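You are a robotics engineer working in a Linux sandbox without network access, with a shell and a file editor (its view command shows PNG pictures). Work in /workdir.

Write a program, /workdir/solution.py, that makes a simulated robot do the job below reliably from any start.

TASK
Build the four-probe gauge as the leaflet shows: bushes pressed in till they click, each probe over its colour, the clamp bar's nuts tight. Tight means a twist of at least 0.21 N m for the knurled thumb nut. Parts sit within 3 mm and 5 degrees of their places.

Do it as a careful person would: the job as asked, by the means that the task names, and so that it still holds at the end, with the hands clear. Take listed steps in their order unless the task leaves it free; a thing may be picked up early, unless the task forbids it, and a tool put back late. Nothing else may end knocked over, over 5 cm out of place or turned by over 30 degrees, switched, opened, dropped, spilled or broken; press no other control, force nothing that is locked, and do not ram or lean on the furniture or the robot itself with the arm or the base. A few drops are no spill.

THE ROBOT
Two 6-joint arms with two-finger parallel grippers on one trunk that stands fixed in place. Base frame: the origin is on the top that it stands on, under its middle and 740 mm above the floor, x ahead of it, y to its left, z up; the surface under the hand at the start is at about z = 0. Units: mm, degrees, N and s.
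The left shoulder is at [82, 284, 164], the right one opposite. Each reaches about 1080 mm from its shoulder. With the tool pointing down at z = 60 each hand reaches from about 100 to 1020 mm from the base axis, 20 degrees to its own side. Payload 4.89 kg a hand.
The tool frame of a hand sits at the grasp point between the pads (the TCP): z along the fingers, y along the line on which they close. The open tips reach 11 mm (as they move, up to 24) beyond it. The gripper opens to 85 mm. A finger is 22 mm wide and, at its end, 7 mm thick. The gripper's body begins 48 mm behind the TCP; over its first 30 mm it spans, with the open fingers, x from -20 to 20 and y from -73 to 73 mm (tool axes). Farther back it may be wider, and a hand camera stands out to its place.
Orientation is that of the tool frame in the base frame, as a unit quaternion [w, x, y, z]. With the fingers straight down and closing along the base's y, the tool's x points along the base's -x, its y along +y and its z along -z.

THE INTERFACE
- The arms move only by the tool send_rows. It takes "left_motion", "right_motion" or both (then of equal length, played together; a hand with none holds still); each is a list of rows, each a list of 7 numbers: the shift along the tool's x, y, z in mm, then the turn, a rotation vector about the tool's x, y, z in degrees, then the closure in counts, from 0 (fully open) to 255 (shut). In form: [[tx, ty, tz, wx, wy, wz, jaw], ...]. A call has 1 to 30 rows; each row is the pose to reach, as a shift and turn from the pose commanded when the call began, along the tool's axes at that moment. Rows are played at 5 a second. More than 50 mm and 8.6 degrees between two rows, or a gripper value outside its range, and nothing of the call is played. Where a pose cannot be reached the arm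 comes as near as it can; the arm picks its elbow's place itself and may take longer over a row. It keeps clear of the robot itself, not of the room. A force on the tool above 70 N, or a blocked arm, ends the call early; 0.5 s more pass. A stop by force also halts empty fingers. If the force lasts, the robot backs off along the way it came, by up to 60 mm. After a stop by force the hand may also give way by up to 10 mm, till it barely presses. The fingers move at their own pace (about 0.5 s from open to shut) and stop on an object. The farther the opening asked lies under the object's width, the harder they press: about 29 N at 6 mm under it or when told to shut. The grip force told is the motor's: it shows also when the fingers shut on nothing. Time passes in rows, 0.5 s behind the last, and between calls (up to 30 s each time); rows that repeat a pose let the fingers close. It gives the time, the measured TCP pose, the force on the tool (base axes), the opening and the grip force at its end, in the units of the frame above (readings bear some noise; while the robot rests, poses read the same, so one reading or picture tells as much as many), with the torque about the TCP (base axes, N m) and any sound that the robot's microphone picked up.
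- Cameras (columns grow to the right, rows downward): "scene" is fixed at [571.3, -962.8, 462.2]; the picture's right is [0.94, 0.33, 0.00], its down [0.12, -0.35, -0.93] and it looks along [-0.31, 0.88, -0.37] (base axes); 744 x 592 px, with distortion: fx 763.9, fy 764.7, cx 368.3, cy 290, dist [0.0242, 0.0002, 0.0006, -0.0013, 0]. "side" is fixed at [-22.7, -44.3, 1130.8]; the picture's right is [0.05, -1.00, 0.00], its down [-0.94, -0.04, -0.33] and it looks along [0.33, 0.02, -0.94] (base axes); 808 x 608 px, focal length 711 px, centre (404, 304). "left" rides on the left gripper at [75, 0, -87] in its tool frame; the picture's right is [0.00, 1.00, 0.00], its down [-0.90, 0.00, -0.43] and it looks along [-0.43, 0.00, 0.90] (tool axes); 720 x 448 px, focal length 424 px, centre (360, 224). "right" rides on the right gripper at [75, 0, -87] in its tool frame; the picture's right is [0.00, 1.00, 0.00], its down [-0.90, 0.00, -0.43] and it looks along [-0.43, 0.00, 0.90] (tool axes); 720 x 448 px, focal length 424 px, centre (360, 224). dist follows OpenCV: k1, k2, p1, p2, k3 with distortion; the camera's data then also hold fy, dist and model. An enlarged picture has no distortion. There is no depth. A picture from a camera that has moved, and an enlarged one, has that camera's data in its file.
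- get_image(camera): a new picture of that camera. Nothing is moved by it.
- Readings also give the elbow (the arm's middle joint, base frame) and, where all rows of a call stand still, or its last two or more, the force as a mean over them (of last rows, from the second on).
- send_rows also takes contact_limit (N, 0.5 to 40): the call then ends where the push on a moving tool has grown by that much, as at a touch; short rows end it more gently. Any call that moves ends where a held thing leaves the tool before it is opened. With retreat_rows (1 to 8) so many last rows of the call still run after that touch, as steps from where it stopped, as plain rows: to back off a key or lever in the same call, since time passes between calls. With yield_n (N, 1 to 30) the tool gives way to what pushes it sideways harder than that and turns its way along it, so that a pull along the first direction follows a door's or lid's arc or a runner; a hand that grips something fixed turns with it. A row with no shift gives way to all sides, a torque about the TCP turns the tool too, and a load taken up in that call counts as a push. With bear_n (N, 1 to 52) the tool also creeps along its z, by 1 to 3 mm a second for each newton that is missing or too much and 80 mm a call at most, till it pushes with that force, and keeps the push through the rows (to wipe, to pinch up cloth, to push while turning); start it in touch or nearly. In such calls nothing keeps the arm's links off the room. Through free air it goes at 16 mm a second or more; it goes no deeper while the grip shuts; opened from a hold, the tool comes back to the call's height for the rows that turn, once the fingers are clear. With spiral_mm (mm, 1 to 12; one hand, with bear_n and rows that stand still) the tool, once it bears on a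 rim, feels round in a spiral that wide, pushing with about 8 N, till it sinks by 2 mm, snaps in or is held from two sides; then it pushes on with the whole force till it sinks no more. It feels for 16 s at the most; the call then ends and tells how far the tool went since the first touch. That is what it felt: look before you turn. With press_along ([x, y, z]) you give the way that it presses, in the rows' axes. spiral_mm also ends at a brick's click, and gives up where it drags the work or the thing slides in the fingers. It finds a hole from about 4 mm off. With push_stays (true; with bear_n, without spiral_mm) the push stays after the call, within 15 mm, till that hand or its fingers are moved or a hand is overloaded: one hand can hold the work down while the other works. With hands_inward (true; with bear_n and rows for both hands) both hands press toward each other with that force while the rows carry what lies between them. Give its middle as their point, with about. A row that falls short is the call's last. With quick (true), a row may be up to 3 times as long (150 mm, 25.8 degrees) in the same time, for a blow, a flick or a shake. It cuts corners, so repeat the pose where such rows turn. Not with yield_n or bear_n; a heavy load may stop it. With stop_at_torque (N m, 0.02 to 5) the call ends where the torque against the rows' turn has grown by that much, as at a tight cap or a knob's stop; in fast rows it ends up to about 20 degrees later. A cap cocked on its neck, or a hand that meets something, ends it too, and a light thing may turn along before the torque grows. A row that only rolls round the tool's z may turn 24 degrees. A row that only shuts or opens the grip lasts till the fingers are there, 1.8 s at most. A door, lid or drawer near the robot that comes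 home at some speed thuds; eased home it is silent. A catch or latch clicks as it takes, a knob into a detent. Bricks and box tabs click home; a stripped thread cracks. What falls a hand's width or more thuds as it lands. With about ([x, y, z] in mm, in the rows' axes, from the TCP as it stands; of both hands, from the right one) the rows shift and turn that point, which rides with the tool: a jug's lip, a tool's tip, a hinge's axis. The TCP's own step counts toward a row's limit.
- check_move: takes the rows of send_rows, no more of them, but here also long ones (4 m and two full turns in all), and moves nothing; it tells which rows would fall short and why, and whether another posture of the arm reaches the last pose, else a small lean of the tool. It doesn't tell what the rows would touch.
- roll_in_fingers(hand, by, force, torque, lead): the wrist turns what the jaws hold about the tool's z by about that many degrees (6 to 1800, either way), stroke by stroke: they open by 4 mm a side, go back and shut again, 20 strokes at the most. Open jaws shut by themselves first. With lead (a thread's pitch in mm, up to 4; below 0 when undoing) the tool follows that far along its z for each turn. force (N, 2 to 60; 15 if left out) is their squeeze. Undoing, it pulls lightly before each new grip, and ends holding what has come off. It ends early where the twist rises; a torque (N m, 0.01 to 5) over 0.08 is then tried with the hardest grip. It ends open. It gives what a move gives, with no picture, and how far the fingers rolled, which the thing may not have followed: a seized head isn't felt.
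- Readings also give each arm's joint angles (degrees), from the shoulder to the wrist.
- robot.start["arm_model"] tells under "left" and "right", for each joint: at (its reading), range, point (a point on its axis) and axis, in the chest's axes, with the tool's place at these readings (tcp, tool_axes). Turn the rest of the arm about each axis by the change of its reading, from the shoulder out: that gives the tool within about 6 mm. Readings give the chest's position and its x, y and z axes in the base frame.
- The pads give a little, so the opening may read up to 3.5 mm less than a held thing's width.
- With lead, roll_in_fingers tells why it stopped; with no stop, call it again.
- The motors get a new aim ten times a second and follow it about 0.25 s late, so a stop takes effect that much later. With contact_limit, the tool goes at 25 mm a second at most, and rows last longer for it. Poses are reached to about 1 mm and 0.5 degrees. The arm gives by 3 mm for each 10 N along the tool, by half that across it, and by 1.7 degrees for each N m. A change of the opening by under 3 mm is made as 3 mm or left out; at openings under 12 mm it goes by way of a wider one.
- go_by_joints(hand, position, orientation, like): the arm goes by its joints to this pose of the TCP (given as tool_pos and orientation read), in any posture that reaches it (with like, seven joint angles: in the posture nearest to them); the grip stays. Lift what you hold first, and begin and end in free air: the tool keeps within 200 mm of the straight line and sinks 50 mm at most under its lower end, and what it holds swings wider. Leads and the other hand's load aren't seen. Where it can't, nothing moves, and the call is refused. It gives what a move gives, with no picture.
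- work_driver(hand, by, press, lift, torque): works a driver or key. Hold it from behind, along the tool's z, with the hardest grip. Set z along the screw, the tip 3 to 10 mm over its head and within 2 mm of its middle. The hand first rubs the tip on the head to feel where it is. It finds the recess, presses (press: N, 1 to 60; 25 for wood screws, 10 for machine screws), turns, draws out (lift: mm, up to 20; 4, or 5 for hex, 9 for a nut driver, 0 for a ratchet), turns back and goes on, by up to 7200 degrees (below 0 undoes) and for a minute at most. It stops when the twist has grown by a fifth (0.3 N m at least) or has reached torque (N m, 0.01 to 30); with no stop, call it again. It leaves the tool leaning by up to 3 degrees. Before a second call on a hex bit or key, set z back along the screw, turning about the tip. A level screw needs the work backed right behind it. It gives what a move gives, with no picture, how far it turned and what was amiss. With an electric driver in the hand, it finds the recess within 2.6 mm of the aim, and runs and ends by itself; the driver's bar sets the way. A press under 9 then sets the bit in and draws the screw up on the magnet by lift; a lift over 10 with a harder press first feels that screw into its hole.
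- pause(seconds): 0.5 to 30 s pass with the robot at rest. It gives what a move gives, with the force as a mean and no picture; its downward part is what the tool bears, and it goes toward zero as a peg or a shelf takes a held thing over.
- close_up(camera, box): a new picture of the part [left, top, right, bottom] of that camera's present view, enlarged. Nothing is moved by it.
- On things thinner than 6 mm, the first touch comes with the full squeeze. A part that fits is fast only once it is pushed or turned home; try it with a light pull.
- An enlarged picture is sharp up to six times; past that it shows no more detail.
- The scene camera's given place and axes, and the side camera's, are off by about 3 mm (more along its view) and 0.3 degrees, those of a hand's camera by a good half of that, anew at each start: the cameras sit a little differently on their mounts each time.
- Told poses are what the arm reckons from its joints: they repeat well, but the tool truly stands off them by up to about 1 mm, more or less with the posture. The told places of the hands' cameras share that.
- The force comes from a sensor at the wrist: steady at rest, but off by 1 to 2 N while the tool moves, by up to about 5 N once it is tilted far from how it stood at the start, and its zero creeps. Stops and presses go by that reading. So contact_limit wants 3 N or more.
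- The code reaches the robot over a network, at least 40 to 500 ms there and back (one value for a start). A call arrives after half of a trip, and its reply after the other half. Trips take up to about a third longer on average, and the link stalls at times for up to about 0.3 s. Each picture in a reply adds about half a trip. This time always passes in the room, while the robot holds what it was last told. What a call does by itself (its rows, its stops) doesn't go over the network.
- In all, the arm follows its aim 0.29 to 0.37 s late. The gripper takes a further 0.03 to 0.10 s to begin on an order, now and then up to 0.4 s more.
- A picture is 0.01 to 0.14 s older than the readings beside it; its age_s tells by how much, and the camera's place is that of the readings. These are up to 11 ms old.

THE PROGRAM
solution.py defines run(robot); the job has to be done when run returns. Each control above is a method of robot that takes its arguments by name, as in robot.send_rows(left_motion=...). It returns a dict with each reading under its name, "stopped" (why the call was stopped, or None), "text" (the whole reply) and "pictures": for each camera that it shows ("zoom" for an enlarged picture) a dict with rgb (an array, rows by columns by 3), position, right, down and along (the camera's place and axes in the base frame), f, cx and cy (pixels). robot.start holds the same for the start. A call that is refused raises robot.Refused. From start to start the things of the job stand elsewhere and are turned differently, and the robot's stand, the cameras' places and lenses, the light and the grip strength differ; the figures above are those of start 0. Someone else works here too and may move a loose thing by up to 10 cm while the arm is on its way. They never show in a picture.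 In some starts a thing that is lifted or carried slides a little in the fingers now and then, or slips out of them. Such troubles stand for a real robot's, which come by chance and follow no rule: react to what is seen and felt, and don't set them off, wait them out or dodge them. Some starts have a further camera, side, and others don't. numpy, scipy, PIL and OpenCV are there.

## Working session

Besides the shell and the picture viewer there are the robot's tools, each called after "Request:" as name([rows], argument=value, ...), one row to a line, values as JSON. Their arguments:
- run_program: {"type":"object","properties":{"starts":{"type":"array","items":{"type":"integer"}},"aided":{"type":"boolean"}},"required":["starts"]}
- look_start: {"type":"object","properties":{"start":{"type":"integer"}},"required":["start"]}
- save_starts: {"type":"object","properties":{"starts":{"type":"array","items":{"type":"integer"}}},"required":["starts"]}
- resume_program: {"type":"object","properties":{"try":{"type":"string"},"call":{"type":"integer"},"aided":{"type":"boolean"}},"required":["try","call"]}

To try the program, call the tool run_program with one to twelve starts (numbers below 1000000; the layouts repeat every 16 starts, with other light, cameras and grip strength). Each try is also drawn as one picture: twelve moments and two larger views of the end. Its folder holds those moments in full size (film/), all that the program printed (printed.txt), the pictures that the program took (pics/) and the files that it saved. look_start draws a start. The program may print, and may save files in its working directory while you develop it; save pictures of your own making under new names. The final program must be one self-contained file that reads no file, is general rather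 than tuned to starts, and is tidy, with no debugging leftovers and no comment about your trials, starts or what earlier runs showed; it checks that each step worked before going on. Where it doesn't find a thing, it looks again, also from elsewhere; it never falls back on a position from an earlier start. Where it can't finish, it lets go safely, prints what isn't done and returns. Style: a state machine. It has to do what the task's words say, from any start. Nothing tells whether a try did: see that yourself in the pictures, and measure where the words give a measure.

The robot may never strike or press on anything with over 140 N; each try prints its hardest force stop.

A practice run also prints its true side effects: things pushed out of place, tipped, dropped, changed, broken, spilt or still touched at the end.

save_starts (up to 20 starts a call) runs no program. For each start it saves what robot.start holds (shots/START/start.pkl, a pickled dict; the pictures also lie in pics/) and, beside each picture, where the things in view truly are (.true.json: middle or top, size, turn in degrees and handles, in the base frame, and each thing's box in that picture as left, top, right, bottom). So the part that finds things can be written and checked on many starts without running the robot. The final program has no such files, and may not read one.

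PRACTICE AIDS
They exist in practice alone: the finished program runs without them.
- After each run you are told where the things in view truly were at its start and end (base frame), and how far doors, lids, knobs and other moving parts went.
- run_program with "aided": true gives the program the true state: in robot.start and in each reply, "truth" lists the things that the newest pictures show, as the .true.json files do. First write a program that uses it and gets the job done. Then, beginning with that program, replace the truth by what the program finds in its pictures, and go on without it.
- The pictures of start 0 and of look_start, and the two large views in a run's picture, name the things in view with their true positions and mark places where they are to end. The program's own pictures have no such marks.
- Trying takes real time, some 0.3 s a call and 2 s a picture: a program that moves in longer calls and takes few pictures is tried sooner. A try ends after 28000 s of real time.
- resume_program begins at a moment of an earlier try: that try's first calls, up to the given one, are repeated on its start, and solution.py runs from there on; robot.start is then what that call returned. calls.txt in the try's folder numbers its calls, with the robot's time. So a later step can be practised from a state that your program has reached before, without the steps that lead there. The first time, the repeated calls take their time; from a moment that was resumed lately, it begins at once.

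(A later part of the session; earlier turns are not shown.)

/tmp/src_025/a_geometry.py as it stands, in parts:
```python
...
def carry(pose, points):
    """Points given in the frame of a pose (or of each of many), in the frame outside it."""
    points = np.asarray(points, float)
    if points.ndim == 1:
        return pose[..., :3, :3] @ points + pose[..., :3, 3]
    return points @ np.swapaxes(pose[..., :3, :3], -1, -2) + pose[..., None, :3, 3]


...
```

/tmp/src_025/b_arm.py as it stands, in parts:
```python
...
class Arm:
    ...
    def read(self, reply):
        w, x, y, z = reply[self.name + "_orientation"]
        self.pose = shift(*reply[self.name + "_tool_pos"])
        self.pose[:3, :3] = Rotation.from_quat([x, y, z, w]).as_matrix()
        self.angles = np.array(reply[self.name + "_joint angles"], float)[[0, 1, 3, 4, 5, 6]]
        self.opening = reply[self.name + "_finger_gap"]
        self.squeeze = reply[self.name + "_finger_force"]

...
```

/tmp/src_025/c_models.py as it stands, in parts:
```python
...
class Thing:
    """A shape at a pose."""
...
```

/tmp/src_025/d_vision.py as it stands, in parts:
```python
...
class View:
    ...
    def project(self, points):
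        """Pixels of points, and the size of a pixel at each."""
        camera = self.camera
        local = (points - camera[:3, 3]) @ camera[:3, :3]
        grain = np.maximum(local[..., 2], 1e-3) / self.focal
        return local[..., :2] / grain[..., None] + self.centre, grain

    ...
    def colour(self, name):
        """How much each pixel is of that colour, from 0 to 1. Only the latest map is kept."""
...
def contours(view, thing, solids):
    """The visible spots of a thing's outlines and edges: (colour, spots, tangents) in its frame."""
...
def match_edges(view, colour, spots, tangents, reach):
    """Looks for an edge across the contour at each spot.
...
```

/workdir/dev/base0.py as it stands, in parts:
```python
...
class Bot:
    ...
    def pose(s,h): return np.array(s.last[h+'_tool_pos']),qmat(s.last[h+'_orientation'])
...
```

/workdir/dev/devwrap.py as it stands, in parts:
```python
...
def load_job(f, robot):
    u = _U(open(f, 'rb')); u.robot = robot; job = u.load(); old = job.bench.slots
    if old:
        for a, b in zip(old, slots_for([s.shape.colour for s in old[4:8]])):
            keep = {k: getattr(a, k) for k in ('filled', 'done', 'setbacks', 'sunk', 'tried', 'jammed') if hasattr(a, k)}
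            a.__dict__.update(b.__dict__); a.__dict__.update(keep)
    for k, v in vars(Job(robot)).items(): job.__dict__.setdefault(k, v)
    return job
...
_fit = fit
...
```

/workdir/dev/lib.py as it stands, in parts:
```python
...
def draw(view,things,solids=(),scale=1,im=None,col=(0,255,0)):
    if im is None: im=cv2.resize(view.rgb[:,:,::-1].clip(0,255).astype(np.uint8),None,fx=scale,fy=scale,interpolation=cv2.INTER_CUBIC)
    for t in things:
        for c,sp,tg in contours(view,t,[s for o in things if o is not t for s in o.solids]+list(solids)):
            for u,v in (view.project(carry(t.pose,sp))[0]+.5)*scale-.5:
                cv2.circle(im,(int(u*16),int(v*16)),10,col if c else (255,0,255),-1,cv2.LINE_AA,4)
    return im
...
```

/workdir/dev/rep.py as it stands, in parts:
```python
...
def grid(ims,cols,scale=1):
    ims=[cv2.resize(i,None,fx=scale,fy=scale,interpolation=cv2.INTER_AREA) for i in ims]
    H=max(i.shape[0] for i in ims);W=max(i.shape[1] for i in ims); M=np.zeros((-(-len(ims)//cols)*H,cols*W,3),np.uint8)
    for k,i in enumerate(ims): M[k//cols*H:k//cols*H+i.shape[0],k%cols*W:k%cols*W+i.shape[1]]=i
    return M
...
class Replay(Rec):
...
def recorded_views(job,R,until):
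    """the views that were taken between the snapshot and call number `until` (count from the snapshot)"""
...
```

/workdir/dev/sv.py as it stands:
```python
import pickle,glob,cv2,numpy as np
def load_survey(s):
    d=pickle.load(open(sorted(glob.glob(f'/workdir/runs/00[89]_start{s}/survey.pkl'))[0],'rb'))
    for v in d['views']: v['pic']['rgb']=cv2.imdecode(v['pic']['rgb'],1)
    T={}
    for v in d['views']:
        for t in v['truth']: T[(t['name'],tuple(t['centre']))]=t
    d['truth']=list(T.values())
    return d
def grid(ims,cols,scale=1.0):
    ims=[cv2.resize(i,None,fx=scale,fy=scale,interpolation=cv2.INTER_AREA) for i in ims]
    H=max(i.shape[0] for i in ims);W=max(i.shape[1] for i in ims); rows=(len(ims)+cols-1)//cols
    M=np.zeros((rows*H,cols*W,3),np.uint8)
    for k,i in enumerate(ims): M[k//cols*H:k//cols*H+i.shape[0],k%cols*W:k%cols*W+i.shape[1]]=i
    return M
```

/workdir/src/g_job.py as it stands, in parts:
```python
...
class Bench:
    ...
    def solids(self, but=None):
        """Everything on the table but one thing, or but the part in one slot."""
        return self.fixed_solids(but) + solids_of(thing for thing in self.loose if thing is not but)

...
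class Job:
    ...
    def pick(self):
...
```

View /workdir/v/g210.png

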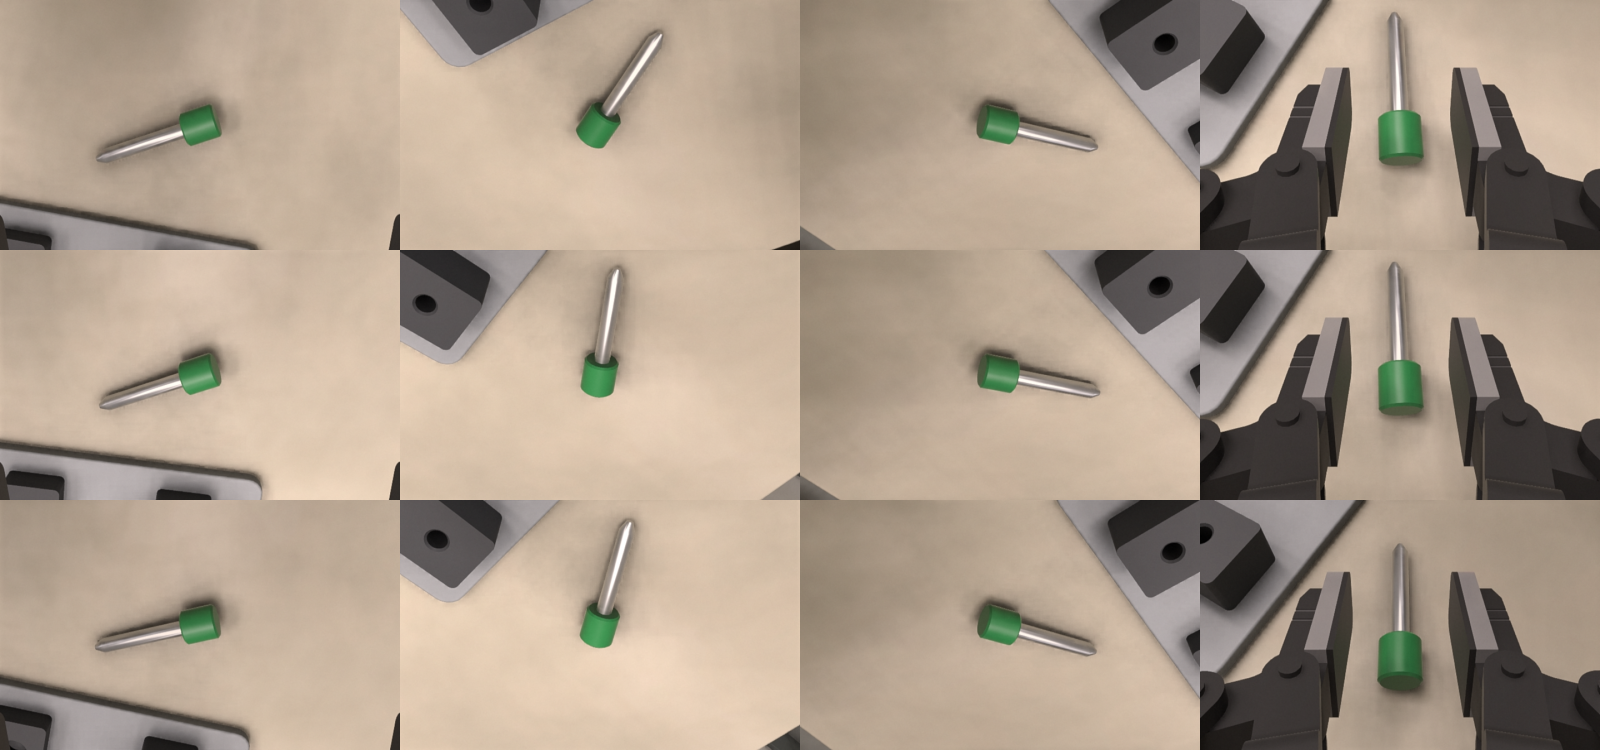

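```bash
cd /workdir && sed -n 1,330p src/d_vision.py
```

```text
# --------------------------------------------------------------------------------------------
# Seeing
# --------------------------------------------------------------------------------------------

# Hue from and to, least and most saturation, once the table is taken for white.
COLOURS = {"brass": (22, 62, 0.26, 1), "yellow": (44.5, 60, 0.45, 1), "red": (-18, 14, 0.33, 1),
           "green": (115, 151, 0.3, 1), "blue": (212, 236, 0.57, 1), "base": (205, 236, 0.29, 0.62),
           "board": (200, 240, 0.085, 0.27), "blue paint": (205, 240, 0.33, 1)}
WORK_AREA = np.array([(70.0, -600.0), (620.0, 485.0)])
BACK_OF_TABLE = np.array([(360.0, -600.0), (670.0, 500.0)])


def ramp(values, middle, width):
    return np.clip((values - middle) / width + 0.5, 0, 1)


def look_up(image, pixels):
    """The image's values between its pixels."""
    count = pixels.size // 2
    rows = np.resize(pixels.astype(np.float32), (count // 1024 + 1, 1024, 2))
    values = cv2.remap(image, rows, None, cv2.INTER_LINEAR, borderMode=cv2.BORDER_REPLICATE)
    return values.reshape((-1,) + image.shape[2:])[:count].reshape(pixels.shape[:-1] + image.shape[2:])


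class View:
    """One picture of a hand's camera, with the parts of the robot that stood in its way.

    The camera is taken to ride on the tool, so the view improves as its seat there gets known.
    """

    def __init__(self, picture, arm, blinds, distance):
        self.rgb = cv2.GaussianBlur(np.asarray(picture["rgb"], np.float32), (0, 0), 0.7)
        self.focal, self.centre = picture["f"], np.array([picture["cx"], picture["cy"]]) - 0.5
        self.size, self.grain = np.array(self.rgb.shape[1::-1]), distance / self.focal
        self.arm, self.tool, self.blinds, self.maps = arm, arm.pose, blinds, {}

    @property
    def camera(self):
        return self.tool @ self.arm.mount

    @property
    def eye(self):
        return self.camera[:3, 3]

    def project(self, points):
        """Pixels of points, and the size of a pixel at each."""
        camera = self.camera
        local = (points - camera[:3, 3]) @ camera[:3, :3]
        grain = np.maximum(local[..., 2], 1e-3) / self.focal
        return local[..., :2] / grain[..., None] + self.centre, grain

    def rays(self, pixels):
        """Ways from the eye through pixels, each 1 mm deep."""
        level = (pixels - self.centre) / self.focal
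        return np.concatenate([level, np.ones_like(level[..., :1])], -1) @ self.camera[:3, :3].T

    def behind(self, pixels, area):
        """Places over an area of the table that lie behind these pixels."""
        rays, heights = self.rays(pixels)[:, None], np.arange(8.0, 150.0, 2.0)[:, None]
        places = (self.eye + rays * (heights - self.eye[2]) / np.minimum(rays[..., 2:], -0.05)).reshape(-1, 3)
        return places[np.all((places[:, :2] > area[0]) & (places[:, :2] < area[1]), 1)]

    def within(self, pixels, margin=2):
        return np.all((pixels > margin) & (pixels < self.size - 1 - margin), -1)

    def shows(self, points, solids=()):
        seen = self.within(self.project(points)[0])
        seen[seen] = ~hidden(self.blinds, self.eye, points[seen], 1.0)
        seen[seen] = ~hidden(solids, self.eye, points[seen], -0.6)
        return seen

    def darkness(self, value, width):
        """How much darker each pixel is than what lies round dark spots of up to that width."""
        scale = min(1.0, 20 * self.grain / width)
        small = cv2.resize(value, None, fx=scale, fy=scale, interpolation=cv2.INTER_AREA)
        span = int(width * scale / self.grain) | 1
        around = cv2.morphologyEx(small, cv2.MORPH_CLOSE, np.ones((span, span), np.uint8))
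        return 1 - value / (cv2.resize(around, value.shape[::-1]) + 0.005)

    def colour(self, name):
        """How much each pixel is of that colour, from 0 to 1. Only the latest map is kept."""
        if name not in self.maps:
            balanced = self.rgb / self.arm.white
            hue, saturation, value = cv2.split(cv2.cvtColor(balanced, cv2.COLOR_RGB2HSV))
            if name == "line":
                share = ramp(self.darkness(value, 7), 0.2, 0.3)
            elif name == "dark":
                share = ramp(self.darkness(value, 55), 0.27, 0.2)
            elif name == "black":
                red, _, blue = cv2.split(balanced)
                share = ramp(np.maximum(self.darkness(value * (1 + saturation), 42), self.darkness(blue, 42)), 0.23, 0.2)
                share *= (1 - ramp((blue - red) / (value + 0.01), 0.11, 0.08)) * (1 - ramp(saturation, 0.32, 0.12))
            else:
                low, high, least, most = COLOURS[name]
                off = np.abs((hue - (low + high) / 2 + 180) % 360 - 180)
                share = (1 - ramp(off, (high - low) / 2, 4)) * ramp(saturation, least, min(0.16, least))
                share *= (1 - ramp(saturation, most, 0.06) * (most < 1)) * ramp(self.rgb.max(2), 20, 16)
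            self.maps = {name: share.astype(np.float32)}
        return self.maps[name]


def table_white(views):
    """The colour of the bare table, which fills most of the bright part of the views."""
    pixels = np.concatenate([view.rgb[::4, ::4].reshape(-1, 3) for view in views])
    brightness = pixels.mean(1)
    return np.median(pixels[brightness > np.percentile(brightness, 60)], 0).astype(np.float32)


def outline(view, points, spacing):
    """Spots along the outline of a convex piece, with the way that the outline runs there."""
    pixels, grain = view.project(points)
    if grain.min() * view.focal < 20:
        return np.zeros((0, 3)), np.zeros((0, 3))
    order = cv2.convexHull(pixels.astype(np.float32), clockwise=False, returnPoints=False)[:, 0]
    order = np.r_[order, order[0]]
    way = np.r_[0, np.cumsum(np.linalg.norm(np.diff(pixels[order], axis=0), axis=1))] * grain.mean()
    marks = np.arange(0, way[-1], spacing)
    corners = points[order]
    spots = np.column_stack([np.interp(marks, way, corners[:, k]) for k in range(3)])
    return spots, unit(np.diff(corners, axis=0))[np.searchsorted(way, marks, "right") - 1]


def contours(view, thing, solids):
    """The visible spots of a thing's outlines and edges: (colour, spots, tangents) in its frame."""
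    shape, pose, own, found = thing.shape, thing.pose, thing.solids, []
    is_part = isinstance(shape, Part)
    for index, (colour, points) in enumerate(shape.bodies):
        spots, tangents = outline(view, carry(pose, points), 1.2 if is_part else 4.0)
        if is_part:
            free = ~hidden([own[1 - index]], view.eye, spots + 90 * unit(spots - view.eye), -0.5)
        else:
            free = ~hidden(own, view.eye, spots, -0.6)
        found.append((colour, spots[free], tangents[free]))
    if shape.edges:
        edges = [carry(pose, edge) for edge in shape.edges]
        spots = np.vstack([(edge[1:] + edge[:-1]) / 2 for edge in edges])
        free = ~hidden(own, view.eye, spots, -0.6)
        found.append((None, spots[free], np.vstack([unit(np.diff(edge, axis=0)) for edge in edges])[free]))
    seen = view.shows(np.vstack([spots for _, spots, _ in found]), solids)
    seen = np.split(seen, np.cumsum([len(spots) for _, spots, _ in found]))
    return [(colour, carry(inverse(pose), spots[keep]), tangents[keep] @ pose[:3, :3])
            for (colour, spots, tangents), keep in zip(found, seen) if keep.any()]


def spots_shown(thing, views, solids):
    return sum(len(spots) for view in views for _, spots, _ in contours(view, thing, solids))


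def match_edges(view, colour, spots, tangents, reach):
    """Looks for an edge across the contour at each spot.

    Gives how far off each lies, how clear it is (0 to 1), the direction in space in which that
    distance counts, and the size of a pixel there.
    """
    pixels, grain = view.project(spots)
    along = unit(view.project(spots + 0.1 * tangents)[0] - pixels)
    across = np.column_stack([along[:, 1], -along[:, 0]])
    stride = np.maximum(0.7, reach / grain / 7)
    steps = np.arange(-9, 10)
    line = pixels[:, None] + (stride[:, None] * steps)[..., None] * across[:, None]
    beside = (np.maximum(1.0, 0.4 / grain)[:, None] * along)[:, None]
    lines = np.stack([line - beside, line, line + beside])
    rgb = look_up(view.rgb, lines).mean(0)
    change = np.linalg.norm(rgb[:, 2:] - rgb[:, :-2], axis=-1)
    strength = change / (np.linalg.norm(rgb[:, 2:] + rgb[:, :-2], axis=-1) / 2 + 60) / 0.12
    if colour is not None:
        share = look_up(view.colour(colour), lines).mean(0)
        share = np.pad(share, ((0, 0), (1, 1)), "edge")
        fall = np.clip(share[:, :-4] - share[:, 4:], 0, 1)
        change, strength = change * (fall + 0.06), strength * (fall + 0.15)
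    best = 1 + np.argmax((change * np.exp(-(steps[1:-1] / 8.0) ** 2))[:, 1:-1], axis=1)
    rows = np.arange(len(best))
    before, peak, after = (change[rows, best + k] for k in (-1, 0, 1))
    between = np.clip(0.5 * (before - after) / np.minimum(before - 2 * peak + after, -1e-6), -0.5, 0.5)
    clear = np.minimum(strength[rows, best], 1) * (peak >= np.maximum(before, after))
    camera = view.camera[:3, :3]
    slant = np.sum(across * (pixels - view.centre), 1) / view.focal
    normals = np.column_stack([across, -slant]) @ camera.T
    return (best - 8 + between) * stride * grain, clear, normals, grain


def fit(thing, views, solids, doubt, reaches, play=0.4, mount_doubt=None):
    """Moves a thing till its contours lie on the edges in the views; gives how well they do.

    doubt tells how far it may be off along and about its own axes. Each view may be off by play.
    With mount_doubt the camera's seat on its hand is corrected as well.
    """
    views = list(views)
    doubt = np.r_[doubt, np.zeros(6) if mount_doubt is None else mount_doubt, [play] * 3 * len(views)]
    total, agreement = np.zeros(len(doubt)), 0.0
    for reach in reaches:
        seen = [contours(view, thing, solids) for view in views]
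        for _ in range(3):
            normal, wish, scores = np.eye(len(doubt)), -total.copy(), []
            for index, (view, groups) in enumerate(zip(views, seen)):
                own = slice(12 + 3 * index, 15 + 3 * index)
                pose, camera = shift(*total[own] * play) @ thing.pose, view.camera
                count = sum(len(spots) for _, spots, _ in groups)
                for colour, local, tangents in groups:
                    spots = carry(pose, local)
                    off, clear, normals, grain = match_edges(view, colour, spots, tangents @ pose[:3, :3].T, reach)
                    slopes = np.zeros((len(off), len(doubt)))
                    for first, frame, sign in ((0, pose, 1), (6, camera, -1)):
                        levers = np.radians(np.cross(spots - frame[:3, 3], normals))
                        slopes[:, first:first + 6] = sign * np.hstack([normals @ frame[:3, :3], levers @ frame[:3, :3]])
                    slopes[:, own] = normals
                    slopes *= doubt
                    noise = 0.12 + 0.4 * grain
                    weight = clear / (1 + (off / (reach / 4 + noise)) ** 2) ** 2 / noise ** 2 * min(0.3, 40 / count)
                    normal += slopes.T @ (slopes * weight[:, None])
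                    wish += slopes.T @ (off * weight)
                    scores.append(clear * (np.abs(off) < 0.35 + 0.8 * grain))
            step = np.linalg.solve(normal, wish)
            total += step
            step *= doubt
            thing.pose = thing.pose @ shift(*step[:3]) @ turn(step[3:6])
            if mount_doubt is not None:
                views[0].arm.mount = views[0].arm.mount @ shift(*step[6:9]) @ turn(step[9:12])
            scores = np.concatenate(scores + [np.zeros(8)])
            agreement = scores.mean()
    return agreement


ON_TABLE = (5, 5, 0.2, 0, 0, 3)
LOOSE = (5, 5, 5, 20, 20, 0)


def find_fixture(shape, views, solids):
    """Searches the table for a large thing; gives it, or None if nothing fits the views."""
    cell, area = 4.0, BACK_OF_TABLE if shape is LEAFLET else WORK_AREA
    xs, ys = (np.arange(low, high, cell) for low, high in area.T)
    span = int(max(np.abs(patch[1:]).max() for _, _, patches in shape.marks for patch in patches) * 1.3 / cell)
    layers = []
    for colour, z, patches in shape.marks:
        points = np.stack(np.meshgrid(xs, ys, [z]), -1)[:, :, 0].astype(float)
        summed, count = np.zeros(points.shape[:2], np.float32), np.full(points.shape[:2], 0.2, np.float32)
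        for view in views:
            seen = view.shows(points, solids)
            summed += seen * look_up(cv2.blur(view.colour(colour), (3, 3)), view.project(points)[0])
            count += seen
        stencil = np.zeros((2 * span + 1, 2 * span + 1), np.float32)
        marks = cell * np.arange(-span, span + 1)
        for weight, x0, x1, y0, y1 in patches:
            stencil += weight * np.outer(ramp(marks, y0, cell) - ramp(marks, y1, cell),
                                         ramp(marks, x0, cell) - ramp(marks, x1, cell))
        layers.append((summed / count, stencil))
    guesses = []
    for yaw in np.arange(0, 360, 2.0):
        spin = cv2.getRotationMatrix2D((span, span), -yaw, 1)
        score = sum(cv2.filter2D(layer, -1, cv2.warpAffine(stencil, spin, stencil.shape),
                                 borderType=cv2.BORDER_CONSTANT) for layer, stencil in layers)
        row, column = np.unravel_index(score.argmax(), score.shape)
        guesses.append((score.max(), xs[column], ys[row], yaw))
    tried, results = [], []
    for score, x, y, yaw in sorted(guesses, reverse=True):
        pose = standing(x, y, yaw)
        if (len(tried) < 3 and score > 0.7 * max(guesses)[0]
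                and all(np.any(np.greater(gap_between(pose, other), (25, 15))) for other in tried)):
            tried.append(pose)
            thing = Thing(shape, pose)
            results.append((fit(thing, views, solids, (5, 5, 1, 0, 0, 3), (6, 3, 1.5), 0.8), thing))
    agreement, thing = max(results, key=lambda result: result[0], default=(0.0, None))
    return thing if agreement > 0.35 else None


def read_patches(frame, views, solids):
    """The colour painted on the beam's side below each hole, or None if that is not clear."""
    readings = []
    for y in (-22.2, 22.2):
        spots = carry(frame.pose, [[(x + dx, y, z) for dx in (-6, 0, 6) for z in (58, 61, 64)] for x in HOLES])
        summed, count = {colour: 0.0 for colour in PROBES}, 3.0
        for view in views:
            seen = view.shows(spots, solids) & (unit(view.eye - spots) @ frame.pose[:3, 1] * np.sign(y) > 0.2)
            count = count + seen.sum(1)
            for colour in PROBES:
                share = view.colour("blue paint" if colour == "blue" else colour)
                summed[colour] = summed[colour] + (seen * look_up(share, view.project(spots)[0])).sum(1)
        for order in itertools.permutations(PROBES):
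            readings.append((min(summed[colour][k] / count[k] for k, colour in enumerate(order)), order))
    share, order = max(readings)
    return order if share > 0.3 else None


def poll(views, maps, places, solids):
    """Which of the places each view shows, and what its map says of them."""
    seen = np.array([view.shows(places, solids) for view in views])
    return seen, seen * np.array([look_up(each, view.project(places)[0]) for view, each in zip(views, maps)])


def red_line(views, solids):
    """The ends of the longest line along which the views agree on red; None if there is none."""
    places = np.vstack([view.behind(10.0 * np.argwhere(view.colour("red")[::10, ::10] > 0.7)[:, ::-1], WORK_AREA)
                        for view in views])
    if len(places) < 100:
        return None
    places = places[clearance(solids, places[:, None], enough=3) > 2]
    seen, votes = poll(views, [view.colour("red") for view in views], places, solids)
    weights = votes.sum(0) - 2 * (seen - votes).sum(0)
    places, weights = places[weights > 1.3], weights[weights > 1.3]
    if len(places) < 30:
        return None
    best, near = 0.0, None
    for a, b in places[np.random.default_rng(0).choice(len(places), (400, 2), p=weights / weights.sum())]:
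        along, aside = (places - a) @ unit(b - a), np.linalg.norm(np.cross(places - a, unit(b - a)), axis=1)
        score = np.sqrt(np.histogram(along, 58, (-232, 232), weights=weights * (aside < 12))[0]).sum()
        if score > best and np.linalg.norm(b - a) > 60:
            best, near = score, aside < 16
    if near is None:
        return None
    middle = np.average(places[near], 0, weights[near])
    way = np.linalg.svd((places[near] - middle) * weights[near, None], full_matrices=False)[2][0]
    return middle + np.outer(np.percentile((places[near] - middle) @ way, (1, 99)), way)


def bar_guesses(a, b, rolls):
    """Poses of the clamp bar along a line from a to b, which may be only a part of it."""
    way = unit(b - a)
    flat = pointing((0, 0, 0), Z - way[2] * way, np.cross(Z, way))
    middles = [(a + b) / 2] + [a + 113 * way, b - 113 * way] * int(abs((b - a) @ way - 226) > 10)
    return [shift(*middle) @ flat @ turn(X, roll) @ shift(0, 0, -6) for middle in middles for roll in rolls]


def find_bar(views, solids, former=None):
    """Finds the clamp bar, however it lies; gives it, or None if nothing fits the views."""
    def tried(pose):
        bar = Thing(BAR, pose)
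        return fit(bar, views, solids, (8, 8, 8, 8, 4, 4), (10, 5, 2.5, 1.2), 0.4), bar

    agreement, bar = (0.0, None) if former is None else tried(former)
    ends = red_line(views, solids) if agreement < 0.6 else None
```

```bash
cd /workdir && export OMP_NUM_THREADS=1 OPENBLAS_NUM_THREADS=1 && sed -n 330,533p src/d_vision.py
```

```text
    ends = red_line(views, solids) if agreement < 0.6 else None
    if ends is not None:
        # The line's slope is unsure, so a level one is tried as well.
        level = np.minimum(ends, (np.inf, np.inf, ends[:, 2].min()))
        results = map(tried, bar_guesses(*ends, (0, -45, 45, -93, 93)) + bar_guesses(*level, (0,)))
        agreement, bar = max([*results, (agreement, bar)], key=lambda result: result[0])
    if agreement > 0.4 and bar.axis[2] < 0.8:
        flipped = tried(bar.pose @ shift(0, 0, 8) @ turn(X, 180))
        agreement, bar = max(flipped, (agreement, bar), key=lambda result: result[0])
    return bar if agreement > 0.4 else None


def spot_parts(shape, views, solids, area, most):
    """Places where the views agree on a spot of the part's colour and size, the best first."""
    size, responses, places = 2.0 * shape.sections[0][0], [], []
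    for view in views:
        share, span = view.colour(shape.colour), size / view.grain
        inner, outer = (cv2.blur(share, (int(k * span) | 1,) * 2) for k in (0.75, 2.2))
        response = inner - (outer * 2.2 ** 2 - inner * 0.75 ** 2) / (2.2 ** 2 - 0.75 ** 2)
        responses.append(response)
        peaks = (response > 0.2) & (response >= cv2.dilate(response, np.ones((int(span / 2) | 1,) * 2, np.uint8)))
        pixels = np.unique(np.argwhere(peaks)[:, ::-1] // 2 * 2, axis=0).astype(float)
        places.append(view.behind(pixels, area))
    places = np.vstack(places)
    if len(places):
        reach = max(-shape.tip, shape.top) + 8
        gap = clearance(solids + [TABLE], places[:, None], enough=reach + 1)
        places = places[(gap > 3.5) & (gap < reach)]
    if not len(places):
        return []
    (seen, votes), found = poll(views, responses, places, solids), []
    while len(found) < most:
        scores = votes.sum(0) / (seen.sum(0) + 1.0)
        if scores.max() < 0.15:
            break
        found.append(places[scores.argmax()])
        for k, view in enumerate(views):
            way = unit(found[-1] - view.eye)
            votes[k, np.linalg.norm(np.cross(places - found[-1], way), axis=1) < 0.8 * size] = 0
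    return found


class Silhouettes:
    """Tells how well a part's coloured pieces would cover that colour round a place."""

    def __init__(self, shape, views, solids, place):
        self.pieces = [points[::2] for colour, points in shape.bodies if colour]
        self.area = np.pi * shape.sections[0][0] ** 2 * (1.15 if shape is NUT else 1.4)
        self.windows = []
        steps = np.arange(-30.0, 30.0, 0.5)
        grid = np.stack(np.meshgrid(steps, steps), -1)
        for view in views:
            middle, grain = view.project(place)
            pixels = middle + grid / grain
            front = view.eye + view.rays(pixels) * (grain * view.focal - 4)
            gain = (2 * look_up(view.colour(shape.colour), pixels) - 0.9) * view.shows(front, solids)
            self.windows.append((view, middle, grain, gain))

    def score(self, pose):
        gained = 0.0
        for view, middle, grain, gain in self.windows:
            mask = np.zeros(gain.shape, np.uint8)
            for points in self.pieces:
                corners = ((view.project(carry(pose, points))[0] - middle) * grain + 30) * 2
                cv2.fillConvexPoly(mask, cv2.convexHull((corners * 8).astype(np.int32)), 1, shift=3)
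            gained += gain[mask > 0].sum() / 4
        return gained / self.area / len(self.windows)


def shaft_score(thing, views, solids):
    """How much the pictures change across a probe's shaft rather than along it."""
    spots = carry(thing.pose, np.linspace((0, 0, -13), (0, 0, thing.shape.tip + 7), 12))
    scores = []
    for view in views:
        across = unit(np.cross(thing.axis, spots[0] - view.eye))
        band = spots[:, None] + np.arange(-6.0, 6.1, 1.0)[:, None] * across
        seen = view.shows(spots, solids + thing.solids[:1])
        if seen.sum() > 4:
            value = np.log(look_up(view.rgb, view.project(band[seen])[0]).mean(-1) + 30)
            scores.append(np.sort(np.abs(np.diff(np.median(value, 0))))[:-2].sum())
    return np.tanh(np.mean(scores) / 0.7) if scores else 0.3


def resting_axes(shape, solids, place):
    """Directions other than upright in which a part could rest with its head at that place."""
    if shape.kind != "probe":
        tilts = (45, 76, 95, 135) if shape is BUSH else (20, 45, 90, 135)
        return [heading(azimuth, tilt) for tilt in tilts for azimuth in range(0, 360, 20)]
    axes = np.array([[heading(azimuth, tilt) for tilt in range(30, 130, 2)] for azimuth in range(0, 360, 4)])
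    shafts = place + axes[:, :, None] * np.linspace(-16, shape.tip + 5, 6)[:, None]
    free = clearance(solids + [TABLE], shafts, 4.0, 5) > -1.5
    return [fan[ok.argmax()] for fan, ok in zip(axes, free) if ok.any()]


def settle(part, solids):
    """Corrects what shadows hide: how high a part lies, and how a lying probe slopes."""
    def rest(poses, points, sag=0.0):
        free = clearance(solids + [TABLE], carry(poses, points) - sag * Z, enough=5) > 0
        if free.argmax() > 0:
            part.pose = poses[free.argmax()]

    shape = part.shape
    rest(lifted(part.pose, np.arange(0, 2.6, 0.25)), shape.skin if shape is NUT else shape.solids[0].skin())
    if shape.kind == "probe" and abs(part.axis[2]) < 0.8:
        hinge = unit(np.cross(Z, part.axis))
        poses = [shift(*part.at) @ turn(hinge, tilt) @ shift(*-part.at) @ part.pose for tilt in np.arange(-9, 9.1, 0.5)]
        rest(np.array(poses), np.linspace((0, 0, -16), (0, 0, shape.tip + 6), 12), 4)


def misfit(thing, solids):
    """By how many mm a part would sink into other things or hang in the air."""
    gaps = [clearance(solids + [TABLE], solid.skin()) for solid in thing.solids]
    if thing.shape is NUT:
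        # Black on black, its collar hardly shows; so its height has to tell which way up it lies.
        return 1.5 * abs(min(gaps))
    if thing.axis[2] > 0.98:
        return max(-gaps[0] - 2, min(gaps) - 3, -thing.skin[:, 2].min() - 2, 0)
    hanging = max(gaps) if thing.shape.kind == "probe" and thing.axis[2] > -0.98 else min(gaps)
    return max(-min(gaps) - 2, hanging - 3, 0)


def fit_part(shape, views, solids, place, former=None):
    """Finds how the part near that place stands or lies; gives how well it fits, and the part.

    If its former pose is given, only that is tried.
    """
    views = [view for view in views if view.shows(place[None], solids)[0]]
    views = sorted(views, key=lambda view: view.project(place)[1])[:4]
    if not views:
        return 0.0, None
    silhouettes = Silhouettes(shape, views, solids, place)

    def likeness(thing):
        score = silhouettes.score(thing.pose)
        return 0.6 * score + 0.5 * shaft_score(thing, views, solids) if shape.kind == "probe" else score

    def along(axes):
        """The spot of colour lies on the head; on a bush it may lie farther down."""
        return [Thing(shape, pointing(place + down * axis, axis))
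                for axis in axes for down in ((1.5, 7) if shape is BUSH else (0,))]

    if former is None:
        guesses = along([Z]) + [max(along([-Z]), key=likeness)]
        for thing in sorted(along(resting_axes(shape, solids, place)), key=likeness, reverse=True):
            if len(guesses) < 7 and all(angle_between(thing.axis, other.axis) > 22 for other in guesses):
                guesses.append(thing)
        # A nut's shadow is dark as well, so the spot may lie beside it.
        guesses += [Thing(NUT, shift(*place + 8 * heading(azimuth, 70))) for azimuth in range(0, 360, 90) if shape is NUT]
    else:
        guesses = [Thing(shape, former)]
    results = []
    for thing in guesses:
        score = (fit(thing, views, solids, LOOSE, (5, 2.5, 1.2), 0.5) + likeness(thing)) / 2
        settle(thing, solids)
        score -= 0.03 * misfit(thing, solids) + 0.02 * (thing.axis[2] < 0.98)
        alike = [solid for solid in solids + TRUNK if solid.colour == shape.colour]
        score -= 0.2 * (clearance(alike, thing.at[None]) < 28)
        results.append((score * (1.0 if len(views) > 1 else 0.6), thing))
    return max(results, key=lambda result: result[0])


def find_parts(wanted, views, solids, area=WORK_AREA, known=()):
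    """Searches an area, and the places of known parts, for the wanted parts; gives those found."""
    candidates = [fit_part(shape, views, solids, place) for shape in dict.fromkeys(wanted)
                  for place in spot_parts(shape, views, solids, area, wanted.count(shape) + 2)]
    candidates += [fit_part(part.shape, views, solids, part.at) for score, part in candidates if 0.3 < score < 0.72]
    candidates += [fit_part(part.shape, views, solids, part.at, part.pose) for part in known]
    found = []
    for score, thing in sorted(candidates, key=lambda candidate: -candidate[0]):
        if (score > 0.36 and sum(other.shape is thing.shape for other in found) < wanted.count(thing.shape)
                and clearance(solids + solids_of(found), thing.at[None]) > 2):
            found.append(thing)
    return found


def fit_load(taken, views, solids):
    """Finds a held part, which sits about as it was taken unless it has slid; tells also whether it has."""
    shape = taken.shape
    if shape is BAR:
        doubt, searches = np.array([0.3, 1, 0.7, 2, 0.3, 0.5]), [[shift(0, y, z) for y in (0, -5, 5) for z in (0, -5)]]
    else:
        doubt = np.array([0.6, 0.3, 0.6, 0.4, 2, 0])
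        searches = [[shift(x, 0, z) for x, z in ((0, 0), (4, 0), (-4, 0), (0, 4), (0, -4), (0, -8))],
                    [turn(Y, tilt) for tilt in range(-24, 25, 8)]]

    def tried(pose, looseness=1, reaches=(2.5, 1.2, 0.8)):
        thing = Thing(shape, pose)
        agreement = fit(thing, views, solids, looseness * doubt, reaches, 0.01)
        mm, degrees = gap_between(taken.pose, thing.pose)
        # A pose must not win by hiding faint edges, as a probe's head can hide its shaft.
        merit = agreement + 0.1 * np.log(spots_shown(thing, views, solids) + 8) - 0.004 * (mm + degrees / 3)
        return SimpleNamespace(thing=thing, agreement=agreement, merit=merit, near=mm < 1.5 and degrees < 4)

    best = first = tried(taken.pose)
    if shape is NUT:
        flipped = tried(taken.pose @ turn(Y, 180))
        if flipped.agreement > max(first.agreement + 0.02, 0.55):
            return flipped.thing, True
    first.merit += 0.03 * first.near
    if first.agreement < (0.8 if shape.kind == "probe" else 0.5) or not first.near:
        for slides in searches:
            others = [tried(best.thing.pose @ slide, 3, (3, 1.5, 0.8)) for slide in slides]
            best = max([best] + [other for other in others if other.agreement > 0.35], key=lambda each: each.merit)
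    return (best.thing if best.agreement > 0.3 else taken), best is not first
```

```bash
cd /workdir && grep -h "fit pick" runs/02[0-5]*/log.txt runs/01[5-9]*/log.txt | python3 -c "
import sys,re,collections,numpy as np
d=collections.defaultdict(list)
for l in sys.stdin:
    m=re.search(r'q ([\d.]+) moved \[(.*?)\] ([\d.]+)deg (.*?) \[.*?tilt (\d+)',l)
    d[m.group(4).split()[-1]+(' lying' if int(m.group(5))>30 else '')].append((float(m.group(1)),np.linalg.norm(np.array(m.group(2).split(),float)),float(m.group(3))))
for k,v in d.items():
    v=np.array(v); print(k,len(v),'q',np.sort(v[:,0])[:6],'moved',np.sort(v[:,1])[::-1][:10].round(1),'deg',np.sort(v[:,2])[::-1][:5])
"; grep -h -B1 "TROUBLE.*not where" runs/02[0-5]*/log.txt runs/01[5-9]*/log.txt | cut -c1-200
```

```text
bush lying 72 q [0.01 0.21 0.38 0.63 0.63 0.65] moved [2.4 1.6 1.4 1.4 1.2 1.2 1.2 1.1 1.1 1. ] deg [1.2 1.1 0.9 0.8 0.7]
bush 97 q [0.   0.01 0.54 0.58 0.59 0.59] moved [1.2 1.2 1.1 1.1 1.1 1.1 1.  0.9 0.9 0.9] deg [1.5 1.2 1.2 1.2 1.1]
probe 62 q [0.38 0.39 0.43 0.46 0.49 0.5 ] moved [1.1 1.1 0.9 0.9 0.9 0.9 0.8 0.8 0.8 0.8] deg [0.6 0.6 0.6 0.5 0.5]
probe lying 101 q [0.23 0.31 0.33 0.33 0.34 0.34] moved [1.7 1.3 1.3 1.2 1.2 1.2 1.2 1.1 1.1 1.1] deg [3.8 3.4 2.7 2.6 2.5]
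bar 36 q [0.8  0.87 0.87 0.87 0.88 0.88] moved [1.6 1.1 1.  1.  0.9 0.9 0.9 0.8 0.7 0.7] deg [1.  0.7 0.7 0.7 0.6]
nut 62 q [0.01 0.02 0.46 0.47 0.49 0.49] moved [1.3 1.2 1.1 1.1 1.  1.  1.  1.  1.  1. ] deg [1.8 1.8 1.7 1.6 1.5]
nut lying 21 q [0.59 0.59 0.63 0.63 0.64 0.64] moved [1.3 1.1 0.8 0.8 0.8 0.8 0.8 0.7 0.7 0.6] deg [1.8 1.2 0.9 0.8 0.8]
bar lying 12 q [0.57 0.63 0.64 0.66 0.67 0.67] moved [0.7 0.7 0.7 0.5 0.5 0.5 0.5 0.5 0.5 0.4] deg [1.4 1.  1.  1.  1. ]
[ 377  1213s]       fit pick q 0.02 moved [ 0.1 -0.1 -0. ] 0.0deg nut [ 271.9 -331.5   17.8] tilt 2 (err [20.9 47.6 -0.2] true tilt 2)
[ 377  1213s] TROUBLE the nut is not where it was
--
[  58   300s]       fit pick q 0.01 moved [-0.  0.  0.] 0.0deg bush [249.5 334.3   4.7] tilt 180 (err [-52.5 -11.7  -0.3] true tilt 180)
[  58   300s] TROUBLE the bush is not where it was
--
[ 301  1053s]       fit refit q 0.18 moved [-0.1  0.2 -0. ] 0.1deg frame [ 282.9 -141.8   -0. ] tilt 0 (err [-0.1  0.2 -0. ] true tilt 0)
[ 301  1053s] TROUBLE the frame is not where it was
--
[  57   213s]       fit pick q 0.01 moved [ 0. -0.  0.] 0.0deg bush [411.4 289.7  20.2] tilt 0 (err [-53.6 -33.2  -0.8] true tilt 4)
[  57   213s] TROUBLE the bush is not where it was
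--
[ 666  3390s]       part 0.41 nut [179.4   2.  130.9] tilt 167 (err [0.2 0.4 4.9] true tilt 180)
[ 666  3390s] TROUBLE the nut is not where it was
--
[ 416  1673s]       fit pick q 0.23 moved [ 0.4 -0.1 -0.5] 2.2deg green probe [149.4 119.    9.4] tilt 84 (err [-0.4  0.1 -0.2] true tilt 84)
[ 416  1673s] TROUBLE the green probe is not where it was
--
[ 407   819s]       fit refit q 0.37 moved [ 0.2  1.9 -0.1] 0.5deg frame [292.5 -85.8   1.5] tilt 0 (err [-0.5  2.2  1.5] true tilt 0)
[ 407   819s] TROUBLE the frame is not where it was
--
[ 298   609s]       part 0.43 red probe [ 414.  -347.1   28.3] tilt 120 (err [ -24.4 -681.9   32.3] true tilt 83)
[ 298   611s] TROUBLE the red probe is not where it was
--
[ 469   913s]       fit pick q 0.01 moved [0.1 0.  0. ] 0.0deg nut [ 322.7 -211.8   16.1] tilt 2 (err [54.8 34.2  5.1] true tilt 13)
[ 469   913s] TROUBLE the nut is not where it was
--
[  76   177s]       fit pick q 0.21 moved [-1.2  0.6 -0.9] 0.5deg bush [438.7 434.2   1.8] tilt 177 (err [ 1.  -2.1  0.8] true tilt 76)
[  76   177s] TROUBLE the bush is not where it was
--
[ 127   261s]       fit pick q 0.00 moved [0. 0. 0.] 0.0deg bush [312.1  95.2  28.1] tilt 1 (err [-23.8 -57.7   2.1] true tilt 75)
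[ 127   261s] TROUBLE the bush is not where it was
```

```bash
cd /workdir && export OMP_NUM_THREADS=1 OPENBLAS_NUM_THREADS=1 && grep "fit pick" runs/02[0-5]*/log.txt | grep probe | awk '{for(i=1;i<=NF;i++) if($i=="q" && $(i+1)<0.42) print}' | cut -c1-190; sed -n '/def draw/,$p' dev/lib.py
```

```text
runs/020_start2/log.txt:[ 352  1134s]       fit pick q 0.31 moved [-0.2 -0.  -0.4] 0.2deg green probe [360.5 345.   10.1] tilt 83 (err [-0.7  1.   0.1] true tilt 84)
runs/020_start4/log.txt:[ 416  1480s]       fit pick q 0.39 moved [ 0.2  0.2 -0.2] 0.1deg blue probe [313.5 202.7  71.2] tilt 0 (err [ 0.5 -0.3 -1.8] true tilt 0)
runs/020_start4/log.txt:[ 511  1751s]       fit pick q 0.40 moved [-0.  -0.4 -0.6] 1.0deg green probe [325.1 394.5   9.2] tilt 83 (err [ 0.4 -0.4 -0.7] true tilt 84)
runs/022_start0/log.txt:[ 339  1362s]       fit pick q 0.39 moved [-0.1 -0.3 -0.5] 0.3deg green probe [241.  173.8  17.2] tilt 84 (err [-3.1 -0.  -0.3] true tilt 84)
runs/022_start0/log.txt:[ 359  1432s]       fit pick q 0.37 moved [ 0.4 -0.2 -0.7] 0.2deg green probe [151.7  95.1   9.7] tilt 83 (err [ 1.  -0.7 -0.3] true tilt 84)
runs/022_start33/log.txt:[ 360  1343s]       fit pick q 0.33 moved [-0.1  0.5 -0.5] 1.1deg green probe [211.  149.1   9.7] tilt 95 (err [ 0.3  1.2 -0.1] true tilt 95)
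runs/022_start33/log.txt:[ 380  1413s]       fit pick q 0.39 moved [ 0.3 -0.1 -0.6] 0.8deg green probe [150.   94.4   9.6] tilt 84 (err [ 0.5 -0.1  0.2] true tilt 84)
runs/022_start41/log.txt:[ 350  1413s]       fit pick q 0.33 moved [ 0.1  0.  -0.8] 1.6deg green probe [149.2 119.7   9.2] tilt 84 (err [ 0.4  0.5 -0.5] true tilt 84)
runs/022_start47/log.txt:[ 316  1313s]       fit pick q 0.38 moved [-0.3 -0.5 -0.1] 0.1deg blue probe [362.6 201.8  71.5] tilt 0 (err [-0.3 -1.4 -1.5] true tilt 0)
runs/022_start47/log.txt:[ 416  1673s]       fit pick q 0.23 moved [ 0.4 -0.1 -0.5] 2.2deg green probe [149.4 119.    9.4] tilt 84 (err [-0.4  0.1 -0.2] true tilt 84)
runs/022_start47/log.txt:[ 453  1810s]       fit pick q 0.34 moved [-0.5 -0.2 -0.6] 0.7deg green probe [148.4 119.2   9.3] tilt 84 (err [-1.5 -0.9 -0.2] true tilt 84)
runs/025_start101/log.txt:[ 272   844s]       fit pick q 0.40 moved [-0.1  0.  -0.8] 1.2deg green probe [448.6 245.8   9. ] tilt 84 (err [ 0.2  0.2 -0.4] true tilt 84)
runs/025_start104/log.txt:[ 317   947s]       fit pick q 0.38 moved [ 0.5  0.1 -0.9] 1.4deg green probe [181.4 175.3   9.2] tilt 84 (err [ 0.9  0.6 -0.4] true tilt 84)
runs/025_start110/log.txt:[ 314  1015s]       fit pick q 0.39 moved [ 0.7  0.2 -0.9] 1.0deg green probe [149.5  68.4   9.2] tilt 83 (err [ 0.7  0.8 -0.7] true tilt 84)
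def draw(view,things,solids=(),scale=1,im=None,col=(0,255,0)):
    if im is None: im=cv2.resize(view.rgb[:,:,::-1].clip(0,255).astype(np.uint8),None,fx=scale,fy=scale,interpolation=cv2.INTER_CUBIC)
    for t in things:
        for c,sp,tg in contours(view,t,[s for o in things if o is not t for s in o.solids]+list(solids)):
            for u,v in (view.project(carry(t.pose,sp))[0]+.5)*scale-.5:
                cv2.circle(im,(int(u*16),int(v*16)),10,col if c else (255,0,255),-1,cv2.LINE_AA,4)
    return im
def yaw_of(T): return np.degrees(np.arctan2(T[1,0],T[0,0]))
NAMES={'bush':'brass guide bush','nut':'knurled thumb nut','clamp bar':'red clamp bar','frame':'gauge frame','bar board':'clamp bar board'}
def report(th,truth):
    sh=th.shape; c=carry(th.pose,(sh.skin.min(0)+sh.skin.max(0))/2); name=NAMES.get(sh.name,sh.name.replace('probe','gauge probe'))
    t=min([t for t in truth if t['name']==name],key=lambda t:np.linalg.norm(c-t['centre']),default=None)
    if t is None: return np.array([99,99,99.]),99
    tilt=angle_between(th.axis,Z); tt=t['tilt'] if sh is not NUT else min(t['tilt'],180-t['tilt'])
    return c-t['centre'],tilt-tt
```

```bash
cd /workdir && export OMP_NUM_THREADS=1 OPENBLAS_NUM_THREADS=1 && cat > dev/green.py <<'P'
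exec(open('/workdir/dev/rep.py').read())
ims=[]
for run,n in (('022_start47',416),('020_start2',352),('022_start41',350),('025_start104',317),('022_start33',360),('020_start4',416)):
    fs=sorted(glob.glob(f'/workdir/runs/{run}/state_*pick.pkl')); f=[x for x in fs if int(os.path.basename(x)[6:10])<n][-1]
    k=int(os.path.basename(f)[6:10]); R=Replay(run,k); job=load_job(f,R)
    v=recorded_views(job,R,n-k)[-1]; part=job.part
    seen=Thing(part.shape,part.pose); solids=job.bench.solids(part)
    q=_fit(seen,[v],solids,(0.7,0.7,0.7,1,1,0),(4,2,1),0.01)
    px=v.project(seen.at)[0].astype(int)
    hsv=cv2.cvtColor(v.rgb/v.arm.white,cv2.COLOR_RGB2HSV)
    print(run,round(q,2),'hsv',hsv[px[1],px[0]],hsv[px[1],px[0]+20],hsv[px[1],px[0]-20],'rgb',v.rgb[px[1],px[0]],'white',v.arm.white, v.rgb[px[1],px[0]+60])
    for c,sp,tg in contours(v,seen,solids):
        off,clear,_,grain=match_edges(v,c,carry(seen.pose,sp),tg@seen.pose[:3,:3].T,1)
        print('    ',c,len(sp),'clear',clear.mean().round(2),'inl',(np.abs(off)<.35+.8*grain).mean().round(2),'off',np.abs(off).mean().round(2))
    a=draw(v,[seen],solids); m=cv2.cvtColor((v.colour(part.shape.colour)*255).astype(np.uint8),cv2.COLOR_GRAY2BGR)
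    ims+=[a[:,210:510],m[:,210:510]]
cv2.imwrite('/workdir/v/green.png',grid(ims,6))
P
python3 dev/green.py
```

```text
022_start47 0.23 hsv [147.15   0.4    0.77] [142.71   0.65   0.6 ] [142.33   0.62   0.59] rgb [ 91.6  146.45 101.4 ] white [196.06 189.35 167.38] [154.72 150.48 132.97]
     green 54 clear 0.59 inl 0.57 off 0.52
     None 73 clear 0.17 inl 0.55 off 0.52
020_start2 0.31 hsv [153.79   0.35   0.74] [144.85   0.62   0.56] [143.66   0.56   0.55] rgb [110.13 169.56 140.49] white [226.7  228.49 222.95] [158.43 160.29 156.8 ]
     green 56 clear 0.7 inl 0.86 off 0.25
     None 77 clear 0.25 inl 0.44 off 0.68
022_start41 0.33 hsv [147.94   0.4    0.75] [143.4    0.65   0.59] [143.56   0.62   0.58] rgb [ 93.59 154.95 113.77] white [209.78 206.75 193.67] [160.5  159.65 149.73]
     green 54 clear 0.71 inl 0.83 off 0.37
     None 73 clear 0.18 inl 0.75 off 0.42
025_start104 0.38 hsv [142.45   0.48   0.45] [141.88   0.55   0.4 ] [141.3    0.61   0.4 ] rgb [54.   97.66 60.99] white [229.49 216.12 192.82] [100.4   94.13  81.74]
     green 54 clear 0.85 inl 0.76 off 0.42
     None 73 clear 0.25 inl 0.67 off 0.36
022_start33 0.33 hsv [144.34   0.49   0.51] [143.28   0.57   0.43] [142.77   0.61   0.45] rgb [46.08 84.64 54.15] white [179.04 167.51 151.28] [65.56 61.2  54.6 ]
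     green 54 clear 0.65 inl 0.89 off 0.26
     None 73 clear 0.29 inl 0.42 off 0.61
020_start4 0.39 hsv [226.59   0.53   0.78] [225.24   0.54   0.71] [225.69   0.57   0.85] rgb [ 63.99  76.26 120.22] white [174.32 166.4  155.07] [79.82 80.96 84.96]
     blue 52 clear 0.5 inl 0.83 off 0.24
     None 9 clear 0.68 inl 0.67 off 0.37
```

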